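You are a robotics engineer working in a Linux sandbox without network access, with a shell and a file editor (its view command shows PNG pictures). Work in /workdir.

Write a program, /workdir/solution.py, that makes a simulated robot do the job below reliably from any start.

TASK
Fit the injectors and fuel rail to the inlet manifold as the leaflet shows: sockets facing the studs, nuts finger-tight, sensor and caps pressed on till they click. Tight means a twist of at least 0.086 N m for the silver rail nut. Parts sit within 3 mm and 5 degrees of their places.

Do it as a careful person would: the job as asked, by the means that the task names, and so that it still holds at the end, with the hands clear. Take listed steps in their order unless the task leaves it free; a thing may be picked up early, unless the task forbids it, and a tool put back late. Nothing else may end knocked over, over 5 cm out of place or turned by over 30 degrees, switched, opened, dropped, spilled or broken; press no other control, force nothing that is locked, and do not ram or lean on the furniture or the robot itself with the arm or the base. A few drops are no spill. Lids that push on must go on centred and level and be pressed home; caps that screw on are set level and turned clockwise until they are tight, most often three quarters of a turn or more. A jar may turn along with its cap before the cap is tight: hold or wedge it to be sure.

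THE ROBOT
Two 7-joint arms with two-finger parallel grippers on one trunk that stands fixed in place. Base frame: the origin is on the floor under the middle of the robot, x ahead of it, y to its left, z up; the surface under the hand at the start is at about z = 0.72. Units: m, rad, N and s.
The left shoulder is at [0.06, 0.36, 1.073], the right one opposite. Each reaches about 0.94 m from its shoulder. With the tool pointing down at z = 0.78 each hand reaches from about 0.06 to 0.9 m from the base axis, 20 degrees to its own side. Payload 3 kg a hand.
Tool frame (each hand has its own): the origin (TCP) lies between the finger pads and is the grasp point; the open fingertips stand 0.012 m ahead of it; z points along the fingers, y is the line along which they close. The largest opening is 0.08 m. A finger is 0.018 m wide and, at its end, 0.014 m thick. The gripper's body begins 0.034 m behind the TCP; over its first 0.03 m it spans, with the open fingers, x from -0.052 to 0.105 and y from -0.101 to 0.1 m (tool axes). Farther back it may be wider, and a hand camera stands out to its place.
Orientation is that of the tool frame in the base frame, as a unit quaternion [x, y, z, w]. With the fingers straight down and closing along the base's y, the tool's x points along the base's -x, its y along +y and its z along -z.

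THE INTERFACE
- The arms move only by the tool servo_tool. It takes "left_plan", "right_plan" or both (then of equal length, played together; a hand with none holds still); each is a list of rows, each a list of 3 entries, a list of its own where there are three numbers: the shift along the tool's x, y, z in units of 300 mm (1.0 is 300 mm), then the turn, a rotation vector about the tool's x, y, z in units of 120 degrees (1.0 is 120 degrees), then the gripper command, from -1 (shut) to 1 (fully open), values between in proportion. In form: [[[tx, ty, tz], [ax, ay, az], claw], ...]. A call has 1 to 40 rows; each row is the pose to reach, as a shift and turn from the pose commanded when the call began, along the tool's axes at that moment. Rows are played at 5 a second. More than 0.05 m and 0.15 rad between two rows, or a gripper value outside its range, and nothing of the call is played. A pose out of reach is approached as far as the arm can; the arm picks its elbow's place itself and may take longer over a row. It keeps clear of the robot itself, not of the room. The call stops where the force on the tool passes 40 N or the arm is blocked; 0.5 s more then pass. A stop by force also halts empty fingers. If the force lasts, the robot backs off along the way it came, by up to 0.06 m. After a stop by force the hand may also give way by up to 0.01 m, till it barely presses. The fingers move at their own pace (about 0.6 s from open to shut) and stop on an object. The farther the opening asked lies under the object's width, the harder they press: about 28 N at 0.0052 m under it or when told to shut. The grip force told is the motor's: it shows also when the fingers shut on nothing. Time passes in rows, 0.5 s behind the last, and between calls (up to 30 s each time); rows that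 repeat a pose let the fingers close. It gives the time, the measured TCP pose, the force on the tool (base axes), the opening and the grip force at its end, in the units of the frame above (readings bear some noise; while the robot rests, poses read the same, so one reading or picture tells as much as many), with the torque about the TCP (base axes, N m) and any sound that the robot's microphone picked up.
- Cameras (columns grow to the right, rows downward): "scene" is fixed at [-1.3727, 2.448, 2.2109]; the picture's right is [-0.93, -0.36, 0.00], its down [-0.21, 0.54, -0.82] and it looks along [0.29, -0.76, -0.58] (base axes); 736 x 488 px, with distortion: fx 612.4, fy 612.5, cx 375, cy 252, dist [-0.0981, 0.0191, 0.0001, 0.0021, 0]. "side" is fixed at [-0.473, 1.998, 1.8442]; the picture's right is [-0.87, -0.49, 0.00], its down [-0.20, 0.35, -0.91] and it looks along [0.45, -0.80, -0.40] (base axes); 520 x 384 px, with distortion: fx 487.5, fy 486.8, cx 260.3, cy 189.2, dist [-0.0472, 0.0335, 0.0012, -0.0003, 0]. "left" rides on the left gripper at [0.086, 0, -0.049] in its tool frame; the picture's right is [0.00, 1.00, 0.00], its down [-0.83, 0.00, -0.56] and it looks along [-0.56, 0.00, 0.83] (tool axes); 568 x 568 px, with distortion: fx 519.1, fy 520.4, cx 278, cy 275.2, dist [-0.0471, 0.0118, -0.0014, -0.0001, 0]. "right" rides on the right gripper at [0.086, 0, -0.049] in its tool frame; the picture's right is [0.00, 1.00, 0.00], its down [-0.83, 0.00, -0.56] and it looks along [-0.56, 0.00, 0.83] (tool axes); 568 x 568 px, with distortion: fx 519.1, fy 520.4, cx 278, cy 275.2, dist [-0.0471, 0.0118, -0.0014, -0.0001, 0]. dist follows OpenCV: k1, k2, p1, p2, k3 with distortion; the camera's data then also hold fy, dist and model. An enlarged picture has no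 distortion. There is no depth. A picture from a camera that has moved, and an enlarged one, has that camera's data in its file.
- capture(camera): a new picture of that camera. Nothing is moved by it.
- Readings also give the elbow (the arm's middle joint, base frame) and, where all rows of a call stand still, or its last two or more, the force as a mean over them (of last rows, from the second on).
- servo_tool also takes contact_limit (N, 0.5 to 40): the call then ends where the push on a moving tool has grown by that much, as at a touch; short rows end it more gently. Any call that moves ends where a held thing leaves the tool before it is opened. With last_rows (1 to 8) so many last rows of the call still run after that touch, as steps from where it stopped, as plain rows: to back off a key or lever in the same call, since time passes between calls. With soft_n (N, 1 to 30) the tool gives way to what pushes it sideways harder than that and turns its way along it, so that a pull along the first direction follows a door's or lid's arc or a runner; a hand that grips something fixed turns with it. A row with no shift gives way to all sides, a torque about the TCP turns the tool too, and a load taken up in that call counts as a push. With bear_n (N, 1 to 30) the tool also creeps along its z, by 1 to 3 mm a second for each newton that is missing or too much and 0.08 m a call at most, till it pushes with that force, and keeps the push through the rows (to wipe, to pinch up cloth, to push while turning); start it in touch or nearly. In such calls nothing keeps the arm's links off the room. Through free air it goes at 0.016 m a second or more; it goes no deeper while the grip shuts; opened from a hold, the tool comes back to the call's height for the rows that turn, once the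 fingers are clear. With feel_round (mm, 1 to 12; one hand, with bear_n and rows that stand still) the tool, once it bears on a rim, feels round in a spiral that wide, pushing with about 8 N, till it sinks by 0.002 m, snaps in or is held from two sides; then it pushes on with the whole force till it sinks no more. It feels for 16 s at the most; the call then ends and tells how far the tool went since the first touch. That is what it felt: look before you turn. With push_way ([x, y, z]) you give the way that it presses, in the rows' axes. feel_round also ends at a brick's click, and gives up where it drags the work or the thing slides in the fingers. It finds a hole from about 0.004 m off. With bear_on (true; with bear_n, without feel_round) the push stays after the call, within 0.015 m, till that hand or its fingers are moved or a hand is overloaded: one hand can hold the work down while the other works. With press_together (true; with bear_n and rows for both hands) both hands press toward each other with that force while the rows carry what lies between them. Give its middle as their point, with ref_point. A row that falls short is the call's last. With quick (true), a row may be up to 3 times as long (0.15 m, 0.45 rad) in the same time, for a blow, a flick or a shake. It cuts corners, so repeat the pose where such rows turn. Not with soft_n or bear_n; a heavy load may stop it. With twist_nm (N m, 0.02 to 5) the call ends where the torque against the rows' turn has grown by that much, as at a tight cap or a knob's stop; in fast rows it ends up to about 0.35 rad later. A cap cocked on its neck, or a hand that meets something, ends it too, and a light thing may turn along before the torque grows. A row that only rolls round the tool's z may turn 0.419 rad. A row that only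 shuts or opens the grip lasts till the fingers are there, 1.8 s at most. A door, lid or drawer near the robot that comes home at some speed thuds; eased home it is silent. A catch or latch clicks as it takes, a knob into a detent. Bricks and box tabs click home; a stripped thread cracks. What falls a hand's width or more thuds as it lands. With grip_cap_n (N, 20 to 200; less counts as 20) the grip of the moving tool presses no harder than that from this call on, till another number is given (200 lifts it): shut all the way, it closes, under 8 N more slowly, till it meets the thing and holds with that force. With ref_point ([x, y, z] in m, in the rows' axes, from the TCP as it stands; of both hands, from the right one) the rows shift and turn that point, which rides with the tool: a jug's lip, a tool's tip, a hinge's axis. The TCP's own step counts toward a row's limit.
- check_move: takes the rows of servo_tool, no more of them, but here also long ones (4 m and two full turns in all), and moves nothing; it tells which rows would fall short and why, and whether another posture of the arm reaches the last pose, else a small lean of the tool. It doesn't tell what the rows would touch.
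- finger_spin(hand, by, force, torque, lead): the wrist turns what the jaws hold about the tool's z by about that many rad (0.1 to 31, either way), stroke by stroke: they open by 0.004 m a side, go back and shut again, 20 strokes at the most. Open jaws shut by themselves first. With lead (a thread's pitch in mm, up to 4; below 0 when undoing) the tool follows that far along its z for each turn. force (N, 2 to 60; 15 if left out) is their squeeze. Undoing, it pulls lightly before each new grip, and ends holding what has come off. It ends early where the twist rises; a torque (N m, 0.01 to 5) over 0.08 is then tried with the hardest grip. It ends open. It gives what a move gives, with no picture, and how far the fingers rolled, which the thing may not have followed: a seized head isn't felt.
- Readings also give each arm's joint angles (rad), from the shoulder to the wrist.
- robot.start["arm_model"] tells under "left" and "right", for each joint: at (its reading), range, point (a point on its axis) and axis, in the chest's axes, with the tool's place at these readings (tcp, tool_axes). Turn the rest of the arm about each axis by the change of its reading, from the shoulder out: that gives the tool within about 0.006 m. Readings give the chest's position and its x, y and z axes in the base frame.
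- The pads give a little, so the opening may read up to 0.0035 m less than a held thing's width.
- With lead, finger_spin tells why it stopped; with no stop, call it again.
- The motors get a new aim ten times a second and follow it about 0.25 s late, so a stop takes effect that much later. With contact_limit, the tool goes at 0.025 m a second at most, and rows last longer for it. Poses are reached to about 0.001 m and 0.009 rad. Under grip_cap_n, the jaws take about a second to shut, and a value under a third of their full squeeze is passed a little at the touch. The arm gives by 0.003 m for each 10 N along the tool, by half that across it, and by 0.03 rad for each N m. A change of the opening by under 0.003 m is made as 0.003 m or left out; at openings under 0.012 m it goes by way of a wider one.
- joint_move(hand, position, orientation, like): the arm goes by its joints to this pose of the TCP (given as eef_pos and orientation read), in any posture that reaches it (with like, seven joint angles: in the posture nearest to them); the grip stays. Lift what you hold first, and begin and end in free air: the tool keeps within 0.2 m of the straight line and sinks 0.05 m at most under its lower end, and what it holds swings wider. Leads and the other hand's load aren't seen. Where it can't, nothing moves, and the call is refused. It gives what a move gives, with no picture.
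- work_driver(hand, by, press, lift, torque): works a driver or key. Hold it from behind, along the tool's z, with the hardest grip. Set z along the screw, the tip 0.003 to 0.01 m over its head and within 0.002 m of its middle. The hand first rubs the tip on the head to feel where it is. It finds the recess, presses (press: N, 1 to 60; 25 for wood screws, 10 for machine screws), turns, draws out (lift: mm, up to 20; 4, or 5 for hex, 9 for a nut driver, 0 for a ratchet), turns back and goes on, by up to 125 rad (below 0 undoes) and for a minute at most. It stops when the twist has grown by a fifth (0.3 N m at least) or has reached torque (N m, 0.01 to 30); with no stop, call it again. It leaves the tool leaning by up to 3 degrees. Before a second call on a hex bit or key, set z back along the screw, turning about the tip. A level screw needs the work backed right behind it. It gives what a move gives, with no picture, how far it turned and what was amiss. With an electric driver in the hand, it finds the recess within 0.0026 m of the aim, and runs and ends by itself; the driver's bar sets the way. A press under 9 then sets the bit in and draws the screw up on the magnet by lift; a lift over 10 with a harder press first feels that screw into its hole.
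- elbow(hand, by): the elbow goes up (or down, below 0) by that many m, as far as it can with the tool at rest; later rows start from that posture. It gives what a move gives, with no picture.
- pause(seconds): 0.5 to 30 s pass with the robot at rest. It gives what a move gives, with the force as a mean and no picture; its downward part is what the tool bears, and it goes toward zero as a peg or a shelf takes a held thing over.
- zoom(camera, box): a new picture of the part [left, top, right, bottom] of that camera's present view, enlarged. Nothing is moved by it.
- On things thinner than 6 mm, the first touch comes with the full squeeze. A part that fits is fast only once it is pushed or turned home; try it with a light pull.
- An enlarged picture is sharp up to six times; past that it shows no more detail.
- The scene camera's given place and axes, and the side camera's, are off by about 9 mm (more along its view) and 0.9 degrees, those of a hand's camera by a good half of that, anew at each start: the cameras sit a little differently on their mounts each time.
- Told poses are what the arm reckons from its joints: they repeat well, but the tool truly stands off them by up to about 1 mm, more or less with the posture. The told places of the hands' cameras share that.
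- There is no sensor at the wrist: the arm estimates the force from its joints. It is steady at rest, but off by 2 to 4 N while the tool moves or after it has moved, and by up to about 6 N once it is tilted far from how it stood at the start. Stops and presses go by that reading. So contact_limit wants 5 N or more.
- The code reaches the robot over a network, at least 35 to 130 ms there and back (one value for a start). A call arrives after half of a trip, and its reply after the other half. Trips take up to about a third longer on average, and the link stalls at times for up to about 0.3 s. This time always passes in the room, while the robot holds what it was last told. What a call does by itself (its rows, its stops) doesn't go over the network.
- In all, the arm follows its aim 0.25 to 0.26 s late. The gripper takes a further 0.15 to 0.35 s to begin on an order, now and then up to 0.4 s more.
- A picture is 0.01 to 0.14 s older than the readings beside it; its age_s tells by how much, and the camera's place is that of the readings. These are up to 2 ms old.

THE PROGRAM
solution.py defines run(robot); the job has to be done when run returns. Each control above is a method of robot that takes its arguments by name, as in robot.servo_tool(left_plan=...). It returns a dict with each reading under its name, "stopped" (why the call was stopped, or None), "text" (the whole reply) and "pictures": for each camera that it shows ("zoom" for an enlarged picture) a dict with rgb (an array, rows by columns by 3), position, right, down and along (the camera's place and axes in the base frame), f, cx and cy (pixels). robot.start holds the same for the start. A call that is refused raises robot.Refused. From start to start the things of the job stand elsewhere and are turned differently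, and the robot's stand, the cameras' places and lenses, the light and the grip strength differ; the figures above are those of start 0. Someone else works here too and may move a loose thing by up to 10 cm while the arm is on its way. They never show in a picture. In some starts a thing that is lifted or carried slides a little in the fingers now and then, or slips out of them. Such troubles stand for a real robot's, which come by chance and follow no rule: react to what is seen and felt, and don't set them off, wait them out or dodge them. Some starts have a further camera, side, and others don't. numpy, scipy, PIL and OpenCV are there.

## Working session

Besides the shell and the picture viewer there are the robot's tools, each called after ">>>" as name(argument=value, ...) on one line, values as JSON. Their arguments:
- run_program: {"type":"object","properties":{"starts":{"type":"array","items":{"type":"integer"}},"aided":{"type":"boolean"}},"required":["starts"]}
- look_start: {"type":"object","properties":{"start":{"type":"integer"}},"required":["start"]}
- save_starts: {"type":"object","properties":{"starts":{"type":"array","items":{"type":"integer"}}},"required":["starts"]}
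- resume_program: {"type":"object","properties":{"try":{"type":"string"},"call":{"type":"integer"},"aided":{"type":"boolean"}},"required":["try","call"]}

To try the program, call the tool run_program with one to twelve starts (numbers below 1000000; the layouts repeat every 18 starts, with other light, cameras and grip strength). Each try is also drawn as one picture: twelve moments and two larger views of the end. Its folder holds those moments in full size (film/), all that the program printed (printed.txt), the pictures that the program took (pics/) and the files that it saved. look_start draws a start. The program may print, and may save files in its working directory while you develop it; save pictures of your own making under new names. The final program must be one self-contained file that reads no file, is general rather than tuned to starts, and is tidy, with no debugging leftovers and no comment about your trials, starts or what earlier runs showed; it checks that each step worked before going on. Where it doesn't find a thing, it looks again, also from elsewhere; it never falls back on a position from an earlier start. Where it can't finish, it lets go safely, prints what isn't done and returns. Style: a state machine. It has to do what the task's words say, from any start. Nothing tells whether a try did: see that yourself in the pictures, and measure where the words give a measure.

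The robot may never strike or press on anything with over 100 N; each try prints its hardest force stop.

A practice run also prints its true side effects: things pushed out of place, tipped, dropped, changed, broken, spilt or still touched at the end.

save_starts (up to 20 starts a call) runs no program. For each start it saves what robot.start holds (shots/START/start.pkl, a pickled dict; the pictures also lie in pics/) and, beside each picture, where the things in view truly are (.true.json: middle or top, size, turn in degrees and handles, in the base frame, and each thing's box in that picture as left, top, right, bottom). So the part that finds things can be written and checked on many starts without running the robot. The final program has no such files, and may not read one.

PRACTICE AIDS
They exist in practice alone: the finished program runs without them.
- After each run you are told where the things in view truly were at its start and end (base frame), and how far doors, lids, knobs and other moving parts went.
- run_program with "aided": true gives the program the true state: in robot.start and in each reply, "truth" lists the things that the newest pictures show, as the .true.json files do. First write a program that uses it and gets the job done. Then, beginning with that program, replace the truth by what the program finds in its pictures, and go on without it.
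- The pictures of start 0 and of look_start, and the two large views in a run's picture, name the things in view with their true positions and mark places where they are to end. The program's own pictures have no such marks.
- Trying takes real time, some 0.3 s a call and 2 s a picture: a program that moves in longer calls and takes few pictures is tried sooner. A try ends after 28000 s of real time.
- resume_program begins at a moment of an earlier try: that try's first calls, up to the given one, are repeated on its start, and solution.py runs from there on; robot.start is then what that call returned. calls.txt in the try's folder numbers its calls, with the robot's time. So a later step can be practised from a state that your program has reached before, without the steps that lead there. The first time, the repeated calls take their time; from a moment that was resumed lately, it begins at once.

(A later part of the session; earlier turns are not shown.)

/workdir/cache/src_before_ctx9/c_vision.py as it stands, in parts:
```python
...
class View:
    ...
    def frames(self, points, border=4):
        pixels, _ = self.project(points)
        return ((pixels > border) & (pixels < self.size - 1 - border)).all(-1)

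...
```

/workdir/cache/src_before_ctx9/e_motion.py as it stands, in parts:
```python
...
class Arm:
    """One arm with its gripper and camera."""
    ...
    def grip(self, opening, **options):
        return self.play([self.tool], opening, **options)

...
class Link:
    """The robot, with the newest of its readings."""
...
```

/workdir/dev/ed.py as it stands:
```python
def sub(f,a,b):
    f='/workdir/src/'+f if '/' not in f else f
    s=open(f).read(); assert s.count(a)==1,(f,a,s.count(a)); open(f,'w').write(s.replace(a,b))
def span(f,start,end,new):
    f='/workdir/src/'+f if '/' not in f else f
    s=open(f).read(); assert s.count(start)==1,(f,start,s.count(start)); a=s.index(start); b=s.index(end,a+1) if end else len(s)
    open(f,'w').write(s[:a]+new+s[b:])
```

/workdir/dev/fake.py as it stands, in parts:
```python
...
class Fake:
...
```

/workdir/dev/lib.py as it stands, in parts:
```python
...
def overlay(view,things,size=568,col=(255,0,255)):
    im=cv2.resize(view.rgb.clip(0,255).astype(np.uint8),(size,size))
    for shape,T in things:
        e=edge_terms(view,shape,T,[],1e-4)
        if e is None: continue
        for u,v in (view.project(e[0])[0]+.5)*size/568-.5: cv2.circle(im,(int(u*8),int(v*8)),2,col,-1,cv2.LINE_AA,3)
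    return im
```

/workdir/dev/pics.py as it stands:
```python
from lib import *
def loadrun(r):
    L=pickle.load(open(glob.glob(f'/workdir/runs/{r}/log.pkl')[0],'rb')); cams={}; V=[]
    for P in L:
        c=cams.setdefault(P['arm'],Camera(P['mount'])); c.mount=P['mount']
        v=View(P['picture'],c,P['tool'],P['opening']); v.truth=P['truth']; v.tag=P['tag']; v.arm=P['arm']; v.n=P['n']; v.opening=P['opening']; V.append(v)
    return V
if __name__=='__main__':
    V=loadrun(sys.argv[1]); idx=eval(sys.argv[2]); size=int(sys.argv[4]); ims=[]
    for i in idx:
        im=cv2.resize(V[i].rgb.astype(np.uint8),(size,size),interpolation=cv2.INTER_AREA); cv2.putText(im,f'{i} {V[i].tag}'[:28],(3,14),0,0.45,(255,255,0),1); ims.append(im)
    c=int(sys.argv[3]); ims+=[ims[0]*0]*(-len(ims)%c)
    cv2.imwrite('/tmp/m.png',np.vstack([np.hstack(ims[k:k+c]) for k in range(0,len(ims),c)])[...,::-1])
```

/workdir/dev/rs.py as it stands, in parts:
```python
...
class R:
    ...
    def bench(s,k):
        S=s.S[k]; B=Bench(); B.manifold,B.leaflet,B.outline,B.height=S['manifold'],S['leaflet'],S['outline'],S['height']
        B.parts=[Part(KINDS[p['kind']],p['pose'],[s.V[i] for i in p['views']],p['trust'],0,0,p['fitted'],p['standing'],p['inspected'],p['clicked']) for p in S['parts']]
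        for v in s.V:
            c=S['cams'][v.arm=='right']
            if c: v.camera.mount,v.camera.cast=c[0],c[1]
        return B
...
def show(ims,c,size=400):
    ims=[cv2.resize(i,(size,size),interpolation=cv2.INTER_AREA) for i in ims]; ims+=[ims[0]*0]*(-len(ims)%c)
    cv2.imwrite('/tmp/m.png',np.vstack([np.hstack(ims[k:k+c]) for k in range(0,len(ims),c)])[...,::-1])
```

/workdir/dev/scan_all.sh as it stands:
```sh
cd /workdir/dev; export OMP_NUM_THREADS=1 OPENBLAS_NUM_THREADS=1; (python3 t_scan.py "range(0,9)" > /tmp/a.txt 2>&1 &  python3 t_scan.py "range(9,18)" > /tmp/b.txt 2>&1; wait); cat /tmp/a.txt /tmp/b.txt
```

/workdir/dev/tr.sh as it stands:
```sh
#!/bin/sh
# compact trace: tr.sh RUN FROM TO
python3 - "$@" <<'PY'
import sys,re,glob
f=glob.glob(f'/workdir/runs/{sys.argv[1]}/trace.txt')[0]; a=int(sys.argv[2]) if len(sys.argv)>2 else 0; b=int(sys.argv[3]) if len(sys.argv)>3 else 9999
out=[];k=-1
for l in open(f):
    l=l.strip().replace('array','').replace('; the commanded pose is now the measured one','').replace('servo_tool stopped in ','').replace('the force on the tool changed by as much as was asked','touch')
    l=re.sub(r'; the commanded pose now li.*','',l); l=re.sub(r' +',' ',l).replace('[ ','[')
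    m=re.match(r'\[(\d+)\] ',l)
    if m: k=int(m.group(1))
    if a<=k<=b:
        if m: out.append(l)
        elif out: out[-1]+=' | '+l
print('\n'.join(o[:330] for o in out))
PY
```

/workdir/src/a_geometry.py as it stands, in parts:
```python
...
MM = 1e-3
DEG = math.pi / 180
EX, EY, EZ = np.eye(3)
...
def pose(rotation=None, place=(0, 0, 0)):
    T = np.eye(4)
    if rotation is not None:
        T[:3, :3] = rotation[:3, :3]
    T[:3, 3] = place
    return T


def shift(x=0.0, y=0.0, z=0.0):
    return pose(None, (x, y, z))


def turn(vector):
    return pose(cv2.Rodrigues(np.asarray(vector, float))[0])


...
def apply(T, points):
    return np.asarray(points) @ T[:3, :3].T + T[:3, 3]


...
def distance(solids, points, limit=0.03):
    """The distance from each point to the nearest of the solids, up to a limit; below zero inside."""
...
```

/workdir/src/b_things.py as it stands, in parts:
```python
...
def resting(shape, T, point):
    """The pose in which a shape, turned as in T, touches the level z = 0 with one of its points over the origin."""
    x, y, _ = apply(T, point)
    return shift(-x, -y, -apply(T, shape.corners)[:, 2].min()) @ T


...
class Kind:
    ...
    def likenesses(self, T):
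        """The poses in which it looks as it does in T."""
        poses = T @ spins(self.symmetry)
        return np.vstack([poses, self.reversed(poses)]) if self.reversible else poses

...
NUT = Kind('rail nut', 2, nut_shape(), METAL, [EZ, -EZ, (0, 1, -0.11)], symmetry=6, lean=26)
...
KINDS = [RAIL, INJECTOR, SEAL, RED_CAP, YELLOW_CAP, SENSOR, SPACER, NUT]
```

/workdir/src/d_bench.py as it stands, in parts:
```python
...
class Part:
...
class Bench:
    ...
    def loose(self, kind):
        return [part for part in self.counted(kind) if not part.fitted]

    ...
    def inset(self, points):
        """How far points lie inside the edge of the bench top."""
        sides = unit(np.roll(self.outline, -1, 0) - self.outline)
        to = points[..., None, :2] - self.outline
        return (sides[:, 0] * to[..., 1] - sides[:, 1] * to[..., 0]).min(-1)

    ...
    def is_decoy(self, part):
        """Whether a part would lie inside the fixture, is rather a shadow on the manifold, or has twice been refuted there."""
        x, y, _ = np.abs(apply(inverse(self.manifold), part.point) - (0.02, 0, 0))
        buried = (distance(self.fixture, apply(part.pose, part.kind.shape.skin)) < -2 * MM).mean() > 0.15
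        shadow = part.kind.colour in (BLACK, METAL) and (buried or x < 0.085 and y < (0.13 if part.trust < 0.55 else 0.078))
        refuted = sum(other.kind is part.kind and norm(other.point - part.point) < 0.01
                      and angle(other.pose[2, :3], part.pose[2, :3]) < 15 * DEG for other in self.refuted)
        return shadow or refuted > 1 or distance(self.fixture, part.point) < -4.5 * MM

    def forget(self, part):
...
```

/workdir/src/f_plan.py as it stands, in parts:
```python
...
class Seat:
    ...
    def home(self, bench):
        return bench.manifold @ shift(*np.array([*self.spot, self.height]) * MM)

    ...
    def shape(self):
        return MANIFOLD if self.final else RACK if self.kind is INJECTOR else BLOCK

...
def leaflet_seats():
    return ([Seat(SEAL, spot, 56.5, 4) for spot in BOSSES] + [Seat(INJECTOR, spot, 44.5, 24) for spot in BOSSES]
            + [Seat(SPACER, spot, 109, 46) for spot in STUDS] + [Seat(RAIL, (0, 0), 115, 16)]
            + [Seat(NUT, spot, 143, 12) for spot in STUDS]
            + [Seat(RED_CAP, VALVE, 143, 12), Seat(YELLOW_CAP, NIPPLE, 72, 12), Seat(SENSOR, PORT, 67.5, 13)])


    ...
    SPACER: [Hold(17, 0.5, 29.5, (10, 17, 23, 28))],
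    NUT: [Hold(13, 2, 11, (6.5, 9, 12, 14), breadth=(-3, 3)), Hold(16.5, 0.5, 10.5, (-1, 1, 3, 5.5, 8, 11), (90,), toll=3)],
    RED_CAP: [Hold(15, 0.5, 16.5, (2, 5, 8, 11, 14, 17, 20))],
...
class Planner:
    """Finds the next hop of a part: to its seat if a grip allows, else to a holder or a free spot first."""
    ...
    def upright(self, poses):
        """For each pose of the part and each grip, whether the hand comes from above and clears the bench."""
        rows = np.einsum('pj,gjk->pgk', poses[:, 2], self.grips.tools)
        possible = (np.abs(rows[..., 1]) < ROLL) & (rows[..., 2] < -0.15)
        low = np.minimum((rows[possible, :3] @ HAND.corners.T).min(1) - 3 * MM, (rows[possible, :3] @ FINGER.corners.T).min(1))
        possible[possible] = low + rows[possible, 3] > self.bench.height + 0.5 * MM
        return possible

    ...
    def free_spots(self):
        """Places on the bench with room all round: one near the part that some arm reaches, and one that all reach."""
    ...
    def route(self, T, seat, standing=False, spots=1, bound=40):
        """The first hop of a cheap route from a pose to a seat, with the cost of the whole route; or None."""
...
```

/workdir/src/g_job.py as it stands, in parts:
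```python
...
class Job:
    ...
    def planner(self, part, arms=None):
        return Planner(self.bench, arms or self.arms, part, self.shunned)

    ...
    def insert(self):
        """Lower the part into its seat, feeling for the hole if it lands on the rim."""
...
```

```bash
cd /workdir && dev/tr.sh 029_start122 122 200 | cut -c1-130 | grep -v -E "put_down|release$|pick$|servo_tool|choose$|approach$|carry$"; cat > /tmp/a.py <<'E'
from rs import *
r=R('029_start127'); B=r.bench(2)
print(B.outline.round(2).tolist())
ims=[]
for p in B.loose(NUT):
    print(p.point,p.trust,[r.V.index(v) for v in p.views],B.inset(p.point))
    ims+=[overlay(v,[(NUT.shape,p.pose)]) for v in p.views[:1]]
P=np.array([0.475,-0.169,0.725])
ims+=[overlay(v,[]) for v in r.V[:16] if v.frames(P)][:1]
show(ims,3,440)
E
./py /tmp/a.py
```

```text
[122] t770 c312 p77 inspect | refit (([-0.3, 0.4, 0.1]), '2 deg', 'sharp 0.53')
[124] t780 c316 p79 extract | r rail nut at [-133 26 8] -> spot[0.54 -0.12] c21.5 th90 pick9 tip1 w16+14 | cpu 41.8
[125] t780 c316 p79 approach | refit (([0.3, 0.3, 0.6]), '0 deg', 'sharp 0.70') | r rail nut at [-133 27 9] -> spot[0.54 -0.12] c6
[126] t819 c319 p80 approach | refit (([-0. , -0.1, -0.5]), '4 deg', 'sharp 0.50') | r rail nut at [-133 26 9] -> spot[0.54 -0.12]
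[128] t829 c326 p81 carry | slide [-0.3 -0.1 0.5] [-0.1 -4.7 -0.1] drift [0. 0. 0.] open 15.0
[131] t843 c332 p82 choose | l rail nut at [-88 -251 8] -> spot[0.54 -0.15] c11.4 th70 pick26 tip7 w16+14
[132] t843 c332 p82 approach | refit (([2.9, -2.5, -0.1]), '8 deg', 'sharp 0.72')
[134] t856 c337 p83 extract | l rail nut at [-85 -253 8] -> spot[0.54 -0.15] c20.2 th90 pick9 tip1 w16+14 | cpu 11.8
[135] t856 c337 p83 approach | refit (([-0. , 0.3, 0.2]), '1 deg', 'sharp 0.70') | l rail nut at [-85 -253 9] -> spot[0.54 -0.15] 
[137] t880 c344 p84 carry | slide [0. -0.3 -0.4] [-1.1 -1.1 0.8] drift [0. 0. 0.] open 14.7
[140] t887 c350 p85 choose | l rail nut at [-88 -281 8] -> spot[0.54 -0.15] c11.4 th70 pick26 tip7 w16+14
[141] t887 c350 p85 approach | refit (([-0.4, -0. , -0.2]), '8 deg', 'sharp 0.70')
[143] t890 c352 p86 extract | l rail nut at [-89 -281 8] -> spot[0.54 -0.15] c20.2 th90 pick9 tip1 w16+14 | cpu 13.9
[144] t890 c352 p86 approach | refit (([0.3, 0.1, 0.5]), '1 deg', 'sharp 0.69') | l rail nut at [-88 -280 9] -> spot[0.54 -0.15] c
[146] t916 c359 p87 carry | slide [0.6 -0. -0.2] [-0.4 -1.2 -0.2] drift [0. 0. 0.] open 15.0
[149] t923 c365 p88 choose | l rail nut at [-88 -281 8] -> spot[0.54 -0.15] c11.4 th70 pick26 tip7 w16+14
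[150] t923 c365 p88 approach | refit (([0.8, -1.8, -0.3]), '4 deg', 'sharp 0.70')
[152] t926 c367 p89 extract | r rail nut at [-88 -282 8] -> spot[0.54 -0.15] c18.9 th105 pick7 tip6 w16+14 | cpu 12.1
[153] t926 c367 p89 approach | refit (([-0.2, 0. , 0.6]), '1 deg', 'sharp 0.60') | r rail nut at [-88 -282 9] -> spot[0.54 -0.15] 
[155] t957 c375 p90 carry | slide [1.4 -0.4 -0.8] [0.1 -0.5 -0.4] drift [0. 0. 0.] open 15.0
[158] t964 c381 p91 choose | l rail nut at [-88 -281 8] -> spot[0.54 -0.15] c11.4 th70 pick26 tip7 w16+14
[159] t964 c381 p91 approach | refit (([-1.5, -0.6, 0. ]), '8 deg', 'sharp 0.71')
[161] t975 c384 p92 extract | l rail nut at [-90 -281 8] -> spot[0.54 -0.15] c20.0 th90 pick9 tip1 w16+14 | cpu 11.1
[162] t975 c384 p92 approach | refit (([-0.5, 0.2, 0.2]), '1 deg', 'sharp 0.70') | l rail nut at [-90 -281 9] -> spot[0.54 -0.15] 
[164] t997 c391 p93 carry | slide [0.7 0.1 -0.8] [-0.5 -1.8 -0. ] drift [0. 0. 0.] open 14.7
[167] t1005 c397 p94 choose | l rail nut at [-88 -281 8] -> spot[0.54 -0.15] c11.4 th70 pick26 tip7 w16+14
[168] t1005 c397 p94 approach | refit (([-3.1, 2. , -0.1]), '8 deg', 'sharp 0.70')
[170] t1008 c399 p95 extract | l rail nut at [-91 -279 8] -> spot[0.54 -0.15] c20.1 th90 pick9 tip1 w16+14 | cpu 10.6
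[171] t1008 c399 p95 approach | refit (([-0. , 0.1, 0.2]), '1 deg', 'sharp 0.70') | l rail nut at [-91 -278 9] -> spot[0.54 -0.15]
[173] t1030 c406 p96 carry | slide [0.9 0. -0.5] [-0.6 -0.9 -0.1] drift [0. 0. 0.] open 14.7
[176] t1037 c412 p97 choose | l rail nut at [-88 -281 8] -> spot[0.54 -0.15] c11.4 th70 pick26 tip7 w16+14
[177] t1037 c412 p97 approach | refit (([2.7, -3.4, 0. ]), '8 deg', 'sharp 0.71')
[179] t1039 c414 p98 extract | l rail nut at [-86 -284 8] -> spot[0.54 -0.15] c20.0 th90 pick9 tip1 w16+14 | cpu 10.7
[180] t1039 c414 p98 approach | refit (([-0.2, 0.2, 0.1]), '1 deg', 'sharp 0.69') | l rail nut at [-86 -284 9] -> spot[0.54 -0.15]
[182] t1061 c421 p99 carry | slide [0.4 0.1 0.8] [-0.2 -1.5 -0.1] drift [0. 0. 0.] open 15.0
[185] t1068 c427 p100 choose | l rail nut at [-88 -281 8] -> spot[0.54 -0.15] c11.4 th70 pick26 tip7 w16+14
[186] t1068 c427 p100 approach | refit (([0.3, -0.6, -0.2]), '4 deg', 'sharp 0.69') | l rail nut at [-88 -281 8] -> spot[0.54 -0.1
[188] t1080 c434 p101 carry | slide [0.6 0.1 -0.5] [-0.2 -0.5 -0. ] drift [0. 0. 0.] open 13.8
[191] t1089 c440 p102 choose | l rail nut at [-88 -281 7] -> SEAT c2.3 th0 pick0 tip3 w13+14
[192] t1089 c440 p102 approach | refit (([-0.6, 3.4, 0.4]), '1 deg', 'sharp 0.77') | l rail nut at [-89 -277 7] -> SEAT c2.1 th0 p
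[194] t1100 c447 p103 carry | slide [-0.3 0.2 0.1] [-0.3 0.9 0. ] drift [0.1 -0. 0.3] open 12.5
[195] t1104 c449 p104 insert | 451 row 5 (left hand): touch | left 7.5
[196] t1107 c451 p104 tighten | 456 finger_spin the twist at the wrist rose to the torque asked for | 458 finger_spin the twist at
[198] t1272 c460 p104 check | near_seat 1 rail nut (([-0.1, 0.4, 0.5]), ([-0.1, -0. , -14.3]))
[199] t1272 c461 p105 choose | l red cap at [-169 480 9] -> SEAT c2.2 th12 pick12 tip8 w15+14
[200] t1272 c461 p105 approach | refit (([0.7, -0.8, 0. ]), '28 deg', 'sharp 0.70') | l red cap at [-168 479 9] -> SEAT c2.1 th12 
[[1.04, -0.29], [1.03, 0.58], [1.0, 0.58], [0.79, 0.58], [0.64, 0.58], [0.42, 0.58], [0.42, 0.58], [0.41, 0.58], [0.41, 0.58], [0.37, 0.57], [0.35, 0.57], [0.34, 0.57], [0.24, 0.48], [0.24, 0.33], [0.24, 0.29], [0.24, 0.09], [0.24, 0.07], [0.24, -0.05], [0.24, -0.1], [0.24, -0.1], [0.25, -0.62], [0.26, -0.62], [0.28, -0.62], [0.63, -0.62], [0.75, -0.62], [0.99, -0.62], [1.0, -0.61], [1.02, -0.61], [1.04, -0.58], [1.04, -0.58], [1.04, -0.55], [1.04, -0.38]]
[ 0.54 -0.35  0.73] 0.8044699569110323 [6, 7, 5] 0.2679488323481075
[ 0.25 -0.23  0.73] 0.7581302874616616 [4, 7] 0.001723466130881873
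```

View /tmp/m.png

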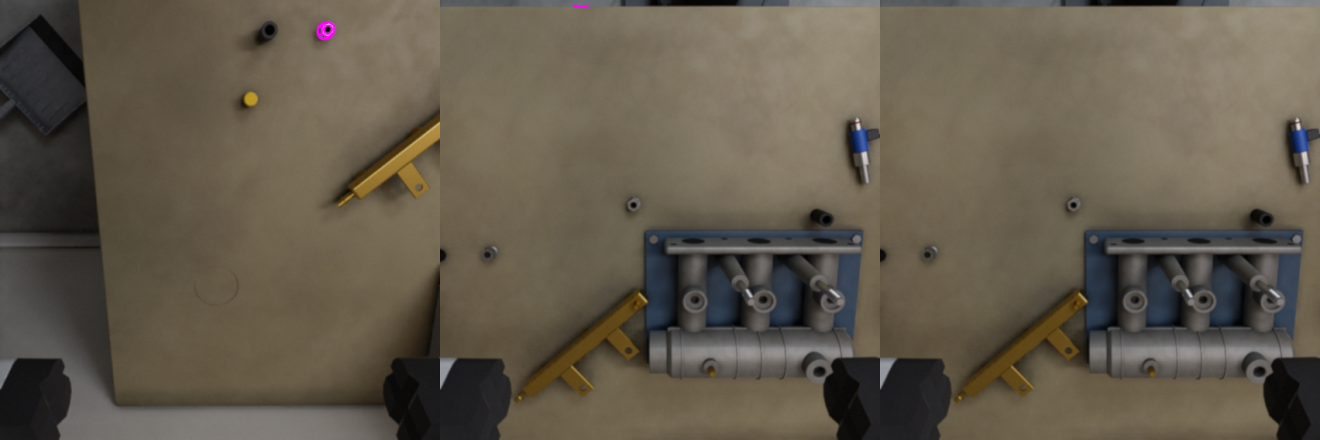

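```bash
cd /workdir && cat > /tmp/e.py <<'E'
import sys; sys.path.insert(0,'/workdir/dev')
from ed import *
sub('d_bench.py',"""        return shadow or refuted > 1 or distance(self.fixture, part.point) < -4.5 * MM
""","""        return shadow or refuted > 1 or distance(self.fixture, part.point) < -4.5 * MM or self.inset(part.point) < 0.012
""")
sub('d_bench.py','''"""Whether a part would lie inside the fixture, is rather a shadow on the manifold, or has twice been refuted there."""''','''"""Whether a part is rather a shadow on the manifold, has twice been refuted there, or lies where none can."""''')
E
python3 /tmp/e.py; cat > /tmp/a.py <<'E'
from rs import *
r=R('029_start122')
for k in (123,133,142,151,160,169,178,187):
    job=r.job(k); B=job.bench; p=B.loose(NUT)[0]; up=p.pose[2,:3]
    low=apply(p.pose,NUT.shape.corners)[:,2].min()-B.height
    t=time.time(); PL=job.planner(p); h=PL.route(p.pose,job.seat,False)
    print(k,'pitch %.1f roll %.1f low %.1f'%(math.asin(up[2])/DEG,(math.atan2(up[0],up[1])/DEG+30)%60-30,low*1e3),'can pick',PL.upright(NUT.likenesses(p.pose)).any(0).sum(),h and ('c%.1f th%.0f'%(h.cost,math.acos(-h.grip[2,2])/DEG)),'%.0fs'%(time.time()-t),flush=True)
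E
./py /tmp/a.py; cat dev/t_lie.py
```

```text
123 pitch -5.6 roll 7.1 low -0.1 can pick 112 None 1s
133 pitch -4.8 roll 7.4 low -0.2 can pick 110 None 1s
142 pitch -4.9 roll 7.4 low -0.3 can pick 106 None 1s
151 pitch -7.9 roll 2.4 low -0.1 can pick 98 None 1s
160 pitch -4.9 roll 7.4 low -0.0 can pick 120 None 1s
169 pitch -4.9 roll 7.4 low -0.1 can pick 112 None 1s
178 pitch -4.9 roll 7.4 low -0.0 can pick 119 None 1s
187 pitch -9.5 roll -0.1 low 0.1 can pick 110 c13.7 th80 1s
from fake import *
from t_plan import desc
seats=leaflet_seats(); rng=np.random.default_rng(int(sys.argv[2]))
for kind in KINDS:
  if kind.name not in sys.argv[1]: continue
  for j,rest in enumerate(kind.rests):
    if j<kind.usual and kind not in (INJECTOR,SENSOR): continue
    for rep in range(int(sys.argv[3])):
        n=rng.integers(17); link=Link(Fake(n)); arms=[Arm(link,s) for s in ('left','right')]
        B=bench(n)
        for seat in seats:
            ps=B.loose(seat.kind)
            if seat.kind is kind:
                if ps: B.parts.remove(ps[0])
                break
            if ps: ps[0].pose=seat.home(B); ps[0].fitted=True
        while 1:
            at=np.array([rng.uniform(0.38,0.72),rng.uniform(-0.35,0.5),B.height])
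            if distance(B.solids(),at+0.004*EZ,0.2)>kind.shape.radius+0.012: break
        part=Part(kind,shift(*at)@turn(EZ*rng.uniform(0,6.3))@rest); B.parts.append(part); out=[]; held=False; t=time.time()
        for i in range(6):
            PL=Planner(B,arms,part); h=PL.route(part.pose,seat,held); tag=''
            if h is None: h=PL.route(part.pose,seat,held,2); tag='2:'
            if h is None: h=PL.extraction(); tag='X:'
            if h is None: out.append('NONE'); break
            out.append(tag+desc(h,B).split(' th')[0]); part.pose=h.target if h.seat else kind.settled(h.target,B.height); held=bool(h.seat)
            if h.seat and h.seat.final: break
        print('ok ' if 'SEAT' in out[-1] else 'BAD',kind.name,j,n,(apply(inverse(B.manifold),at)[:2]*1e3).round(),'%.0fs'%(time.time()-t),' | '.join(out),flush=True)
```

```bash
cd /workdir && cat > /tmp/e.py <<'E'
import sys; sys.path.insert(0,'/workdir/dev')
from ed import *
sub('f_plan.py',"(-1, 1, 3, 5.5, 8, 11), (90,), toll=3)","(-1, 1, 3, 5.5, 8, 11), (83, 90, 97), toll=3)")
E
python3 /tmp/e.py; ./py /tmp/a.py; cat > dev/t_lie2.py <<'E'
from fake import *
from t_plan import desc
# a lying part with the noise of a refit on its pose: is there still a route?
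seats=leaflet_seats(); rng=np.random.default_rng(int(sys.argv[2]))
for kind in KINDS:
  if kind.name not in sys.argv[1]: continue
  for j,rest in enumerate(kind.rests):
    if kind.symmetry>1 and abs(rest[2,2])>0.9 and (j==0 or kind.reversible): continue
    out=[]; t=time.time()
    for rep in range(int(sys.argv[3])):
        n=rng.integers(17); link=Link(Fake(n)); arms=[Arm(link,s) for s in ('left','right')]
        B=bench(n)
        for seat in seats:
            ps=B.loose(seat.kind)
            if seat.kind is kind:
                if ps: B.parts.remove(ps[0])
                break
            if ps: ps[0].pose=seat.home(B); ps[0].fitted=True
        spot=Planner(B,arms,Part(kind,shift(0.5,rng.uniform(-.3,.3),B.height))).free_spots()[0]
        T=turn(EZ*rng.uniform(0,6.3))@rest
        if kind is NUT and j==2: T=T@turn(EZ*rng.uniform(-10,10)*DEG); T=turn(rng.normal(size=3)*2*DEG)@T
        T=shift(*spot)@shift(z=rng.normal()*0.4*MM)@resting(kind.shape,T,kind.key)
        part=Part(kind,T); B.parts.append(part); PL=Planner(B,arms,part); h=PL.route(part.pose,seat,False); tag=''
        if h is None: h=PL.route(part.pose,seat,False,2); tag='2:'
        out.append('NONE' if h is None else tag+'%.0f'%h.cost)
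    print(kind.name,j,'%.0fs'%(time.time()-t),' '.join(out),flush=True)
E
timeout 500 ./py dev/t_lie2.py "rail nut" 1 10
```

```text
123 pitch -5.6 roll 7.1 low -0.1 can pick 307 c13.3 th70 4s
133 pitch -4.8 roll 7.4 low -0.2 can pick 295 c12.0 th70 3s
142 pitch -4.9 roll 7.4 low -0.3 can pick 282 c12.4 th70 3s
151 pitch -7.9 roll 2.4 low -0.1 can pick 261 None 2s
160 pitch -4.9 roll 7.4 low -0.0 can pick 317 c11.9 th70 3s
169 pitch -4.9 roll 7.4 low -0.1 can pick 300 c12.0 th70 3s
178 pitch -4.9 roll 7.4 low -0.0 can pick 316 c11.9 th70 3s
187 pitch -9.5 roll -0.1 low 0.1 can pick 273 c13.7 th80 2s
```

```bash
cd /workdir && ls && wc -l src/* && cat build.sh
```

```text
build.sh
cache
dev
pics
py
runs
shots
solution.py
src
start0
texts.txt
trace.txt
   297 src/a_geometry.py
   203 src/b_things.py
   298 src/c_vision.py
   346 src/d_bench.py
   445 src/e_motion.py
   352 src/f_plan.py
   471 src/g_job.py
  2412 total
#!/bin/sh
cd /workdir; cat src/*.py "$@" > solution.py
```

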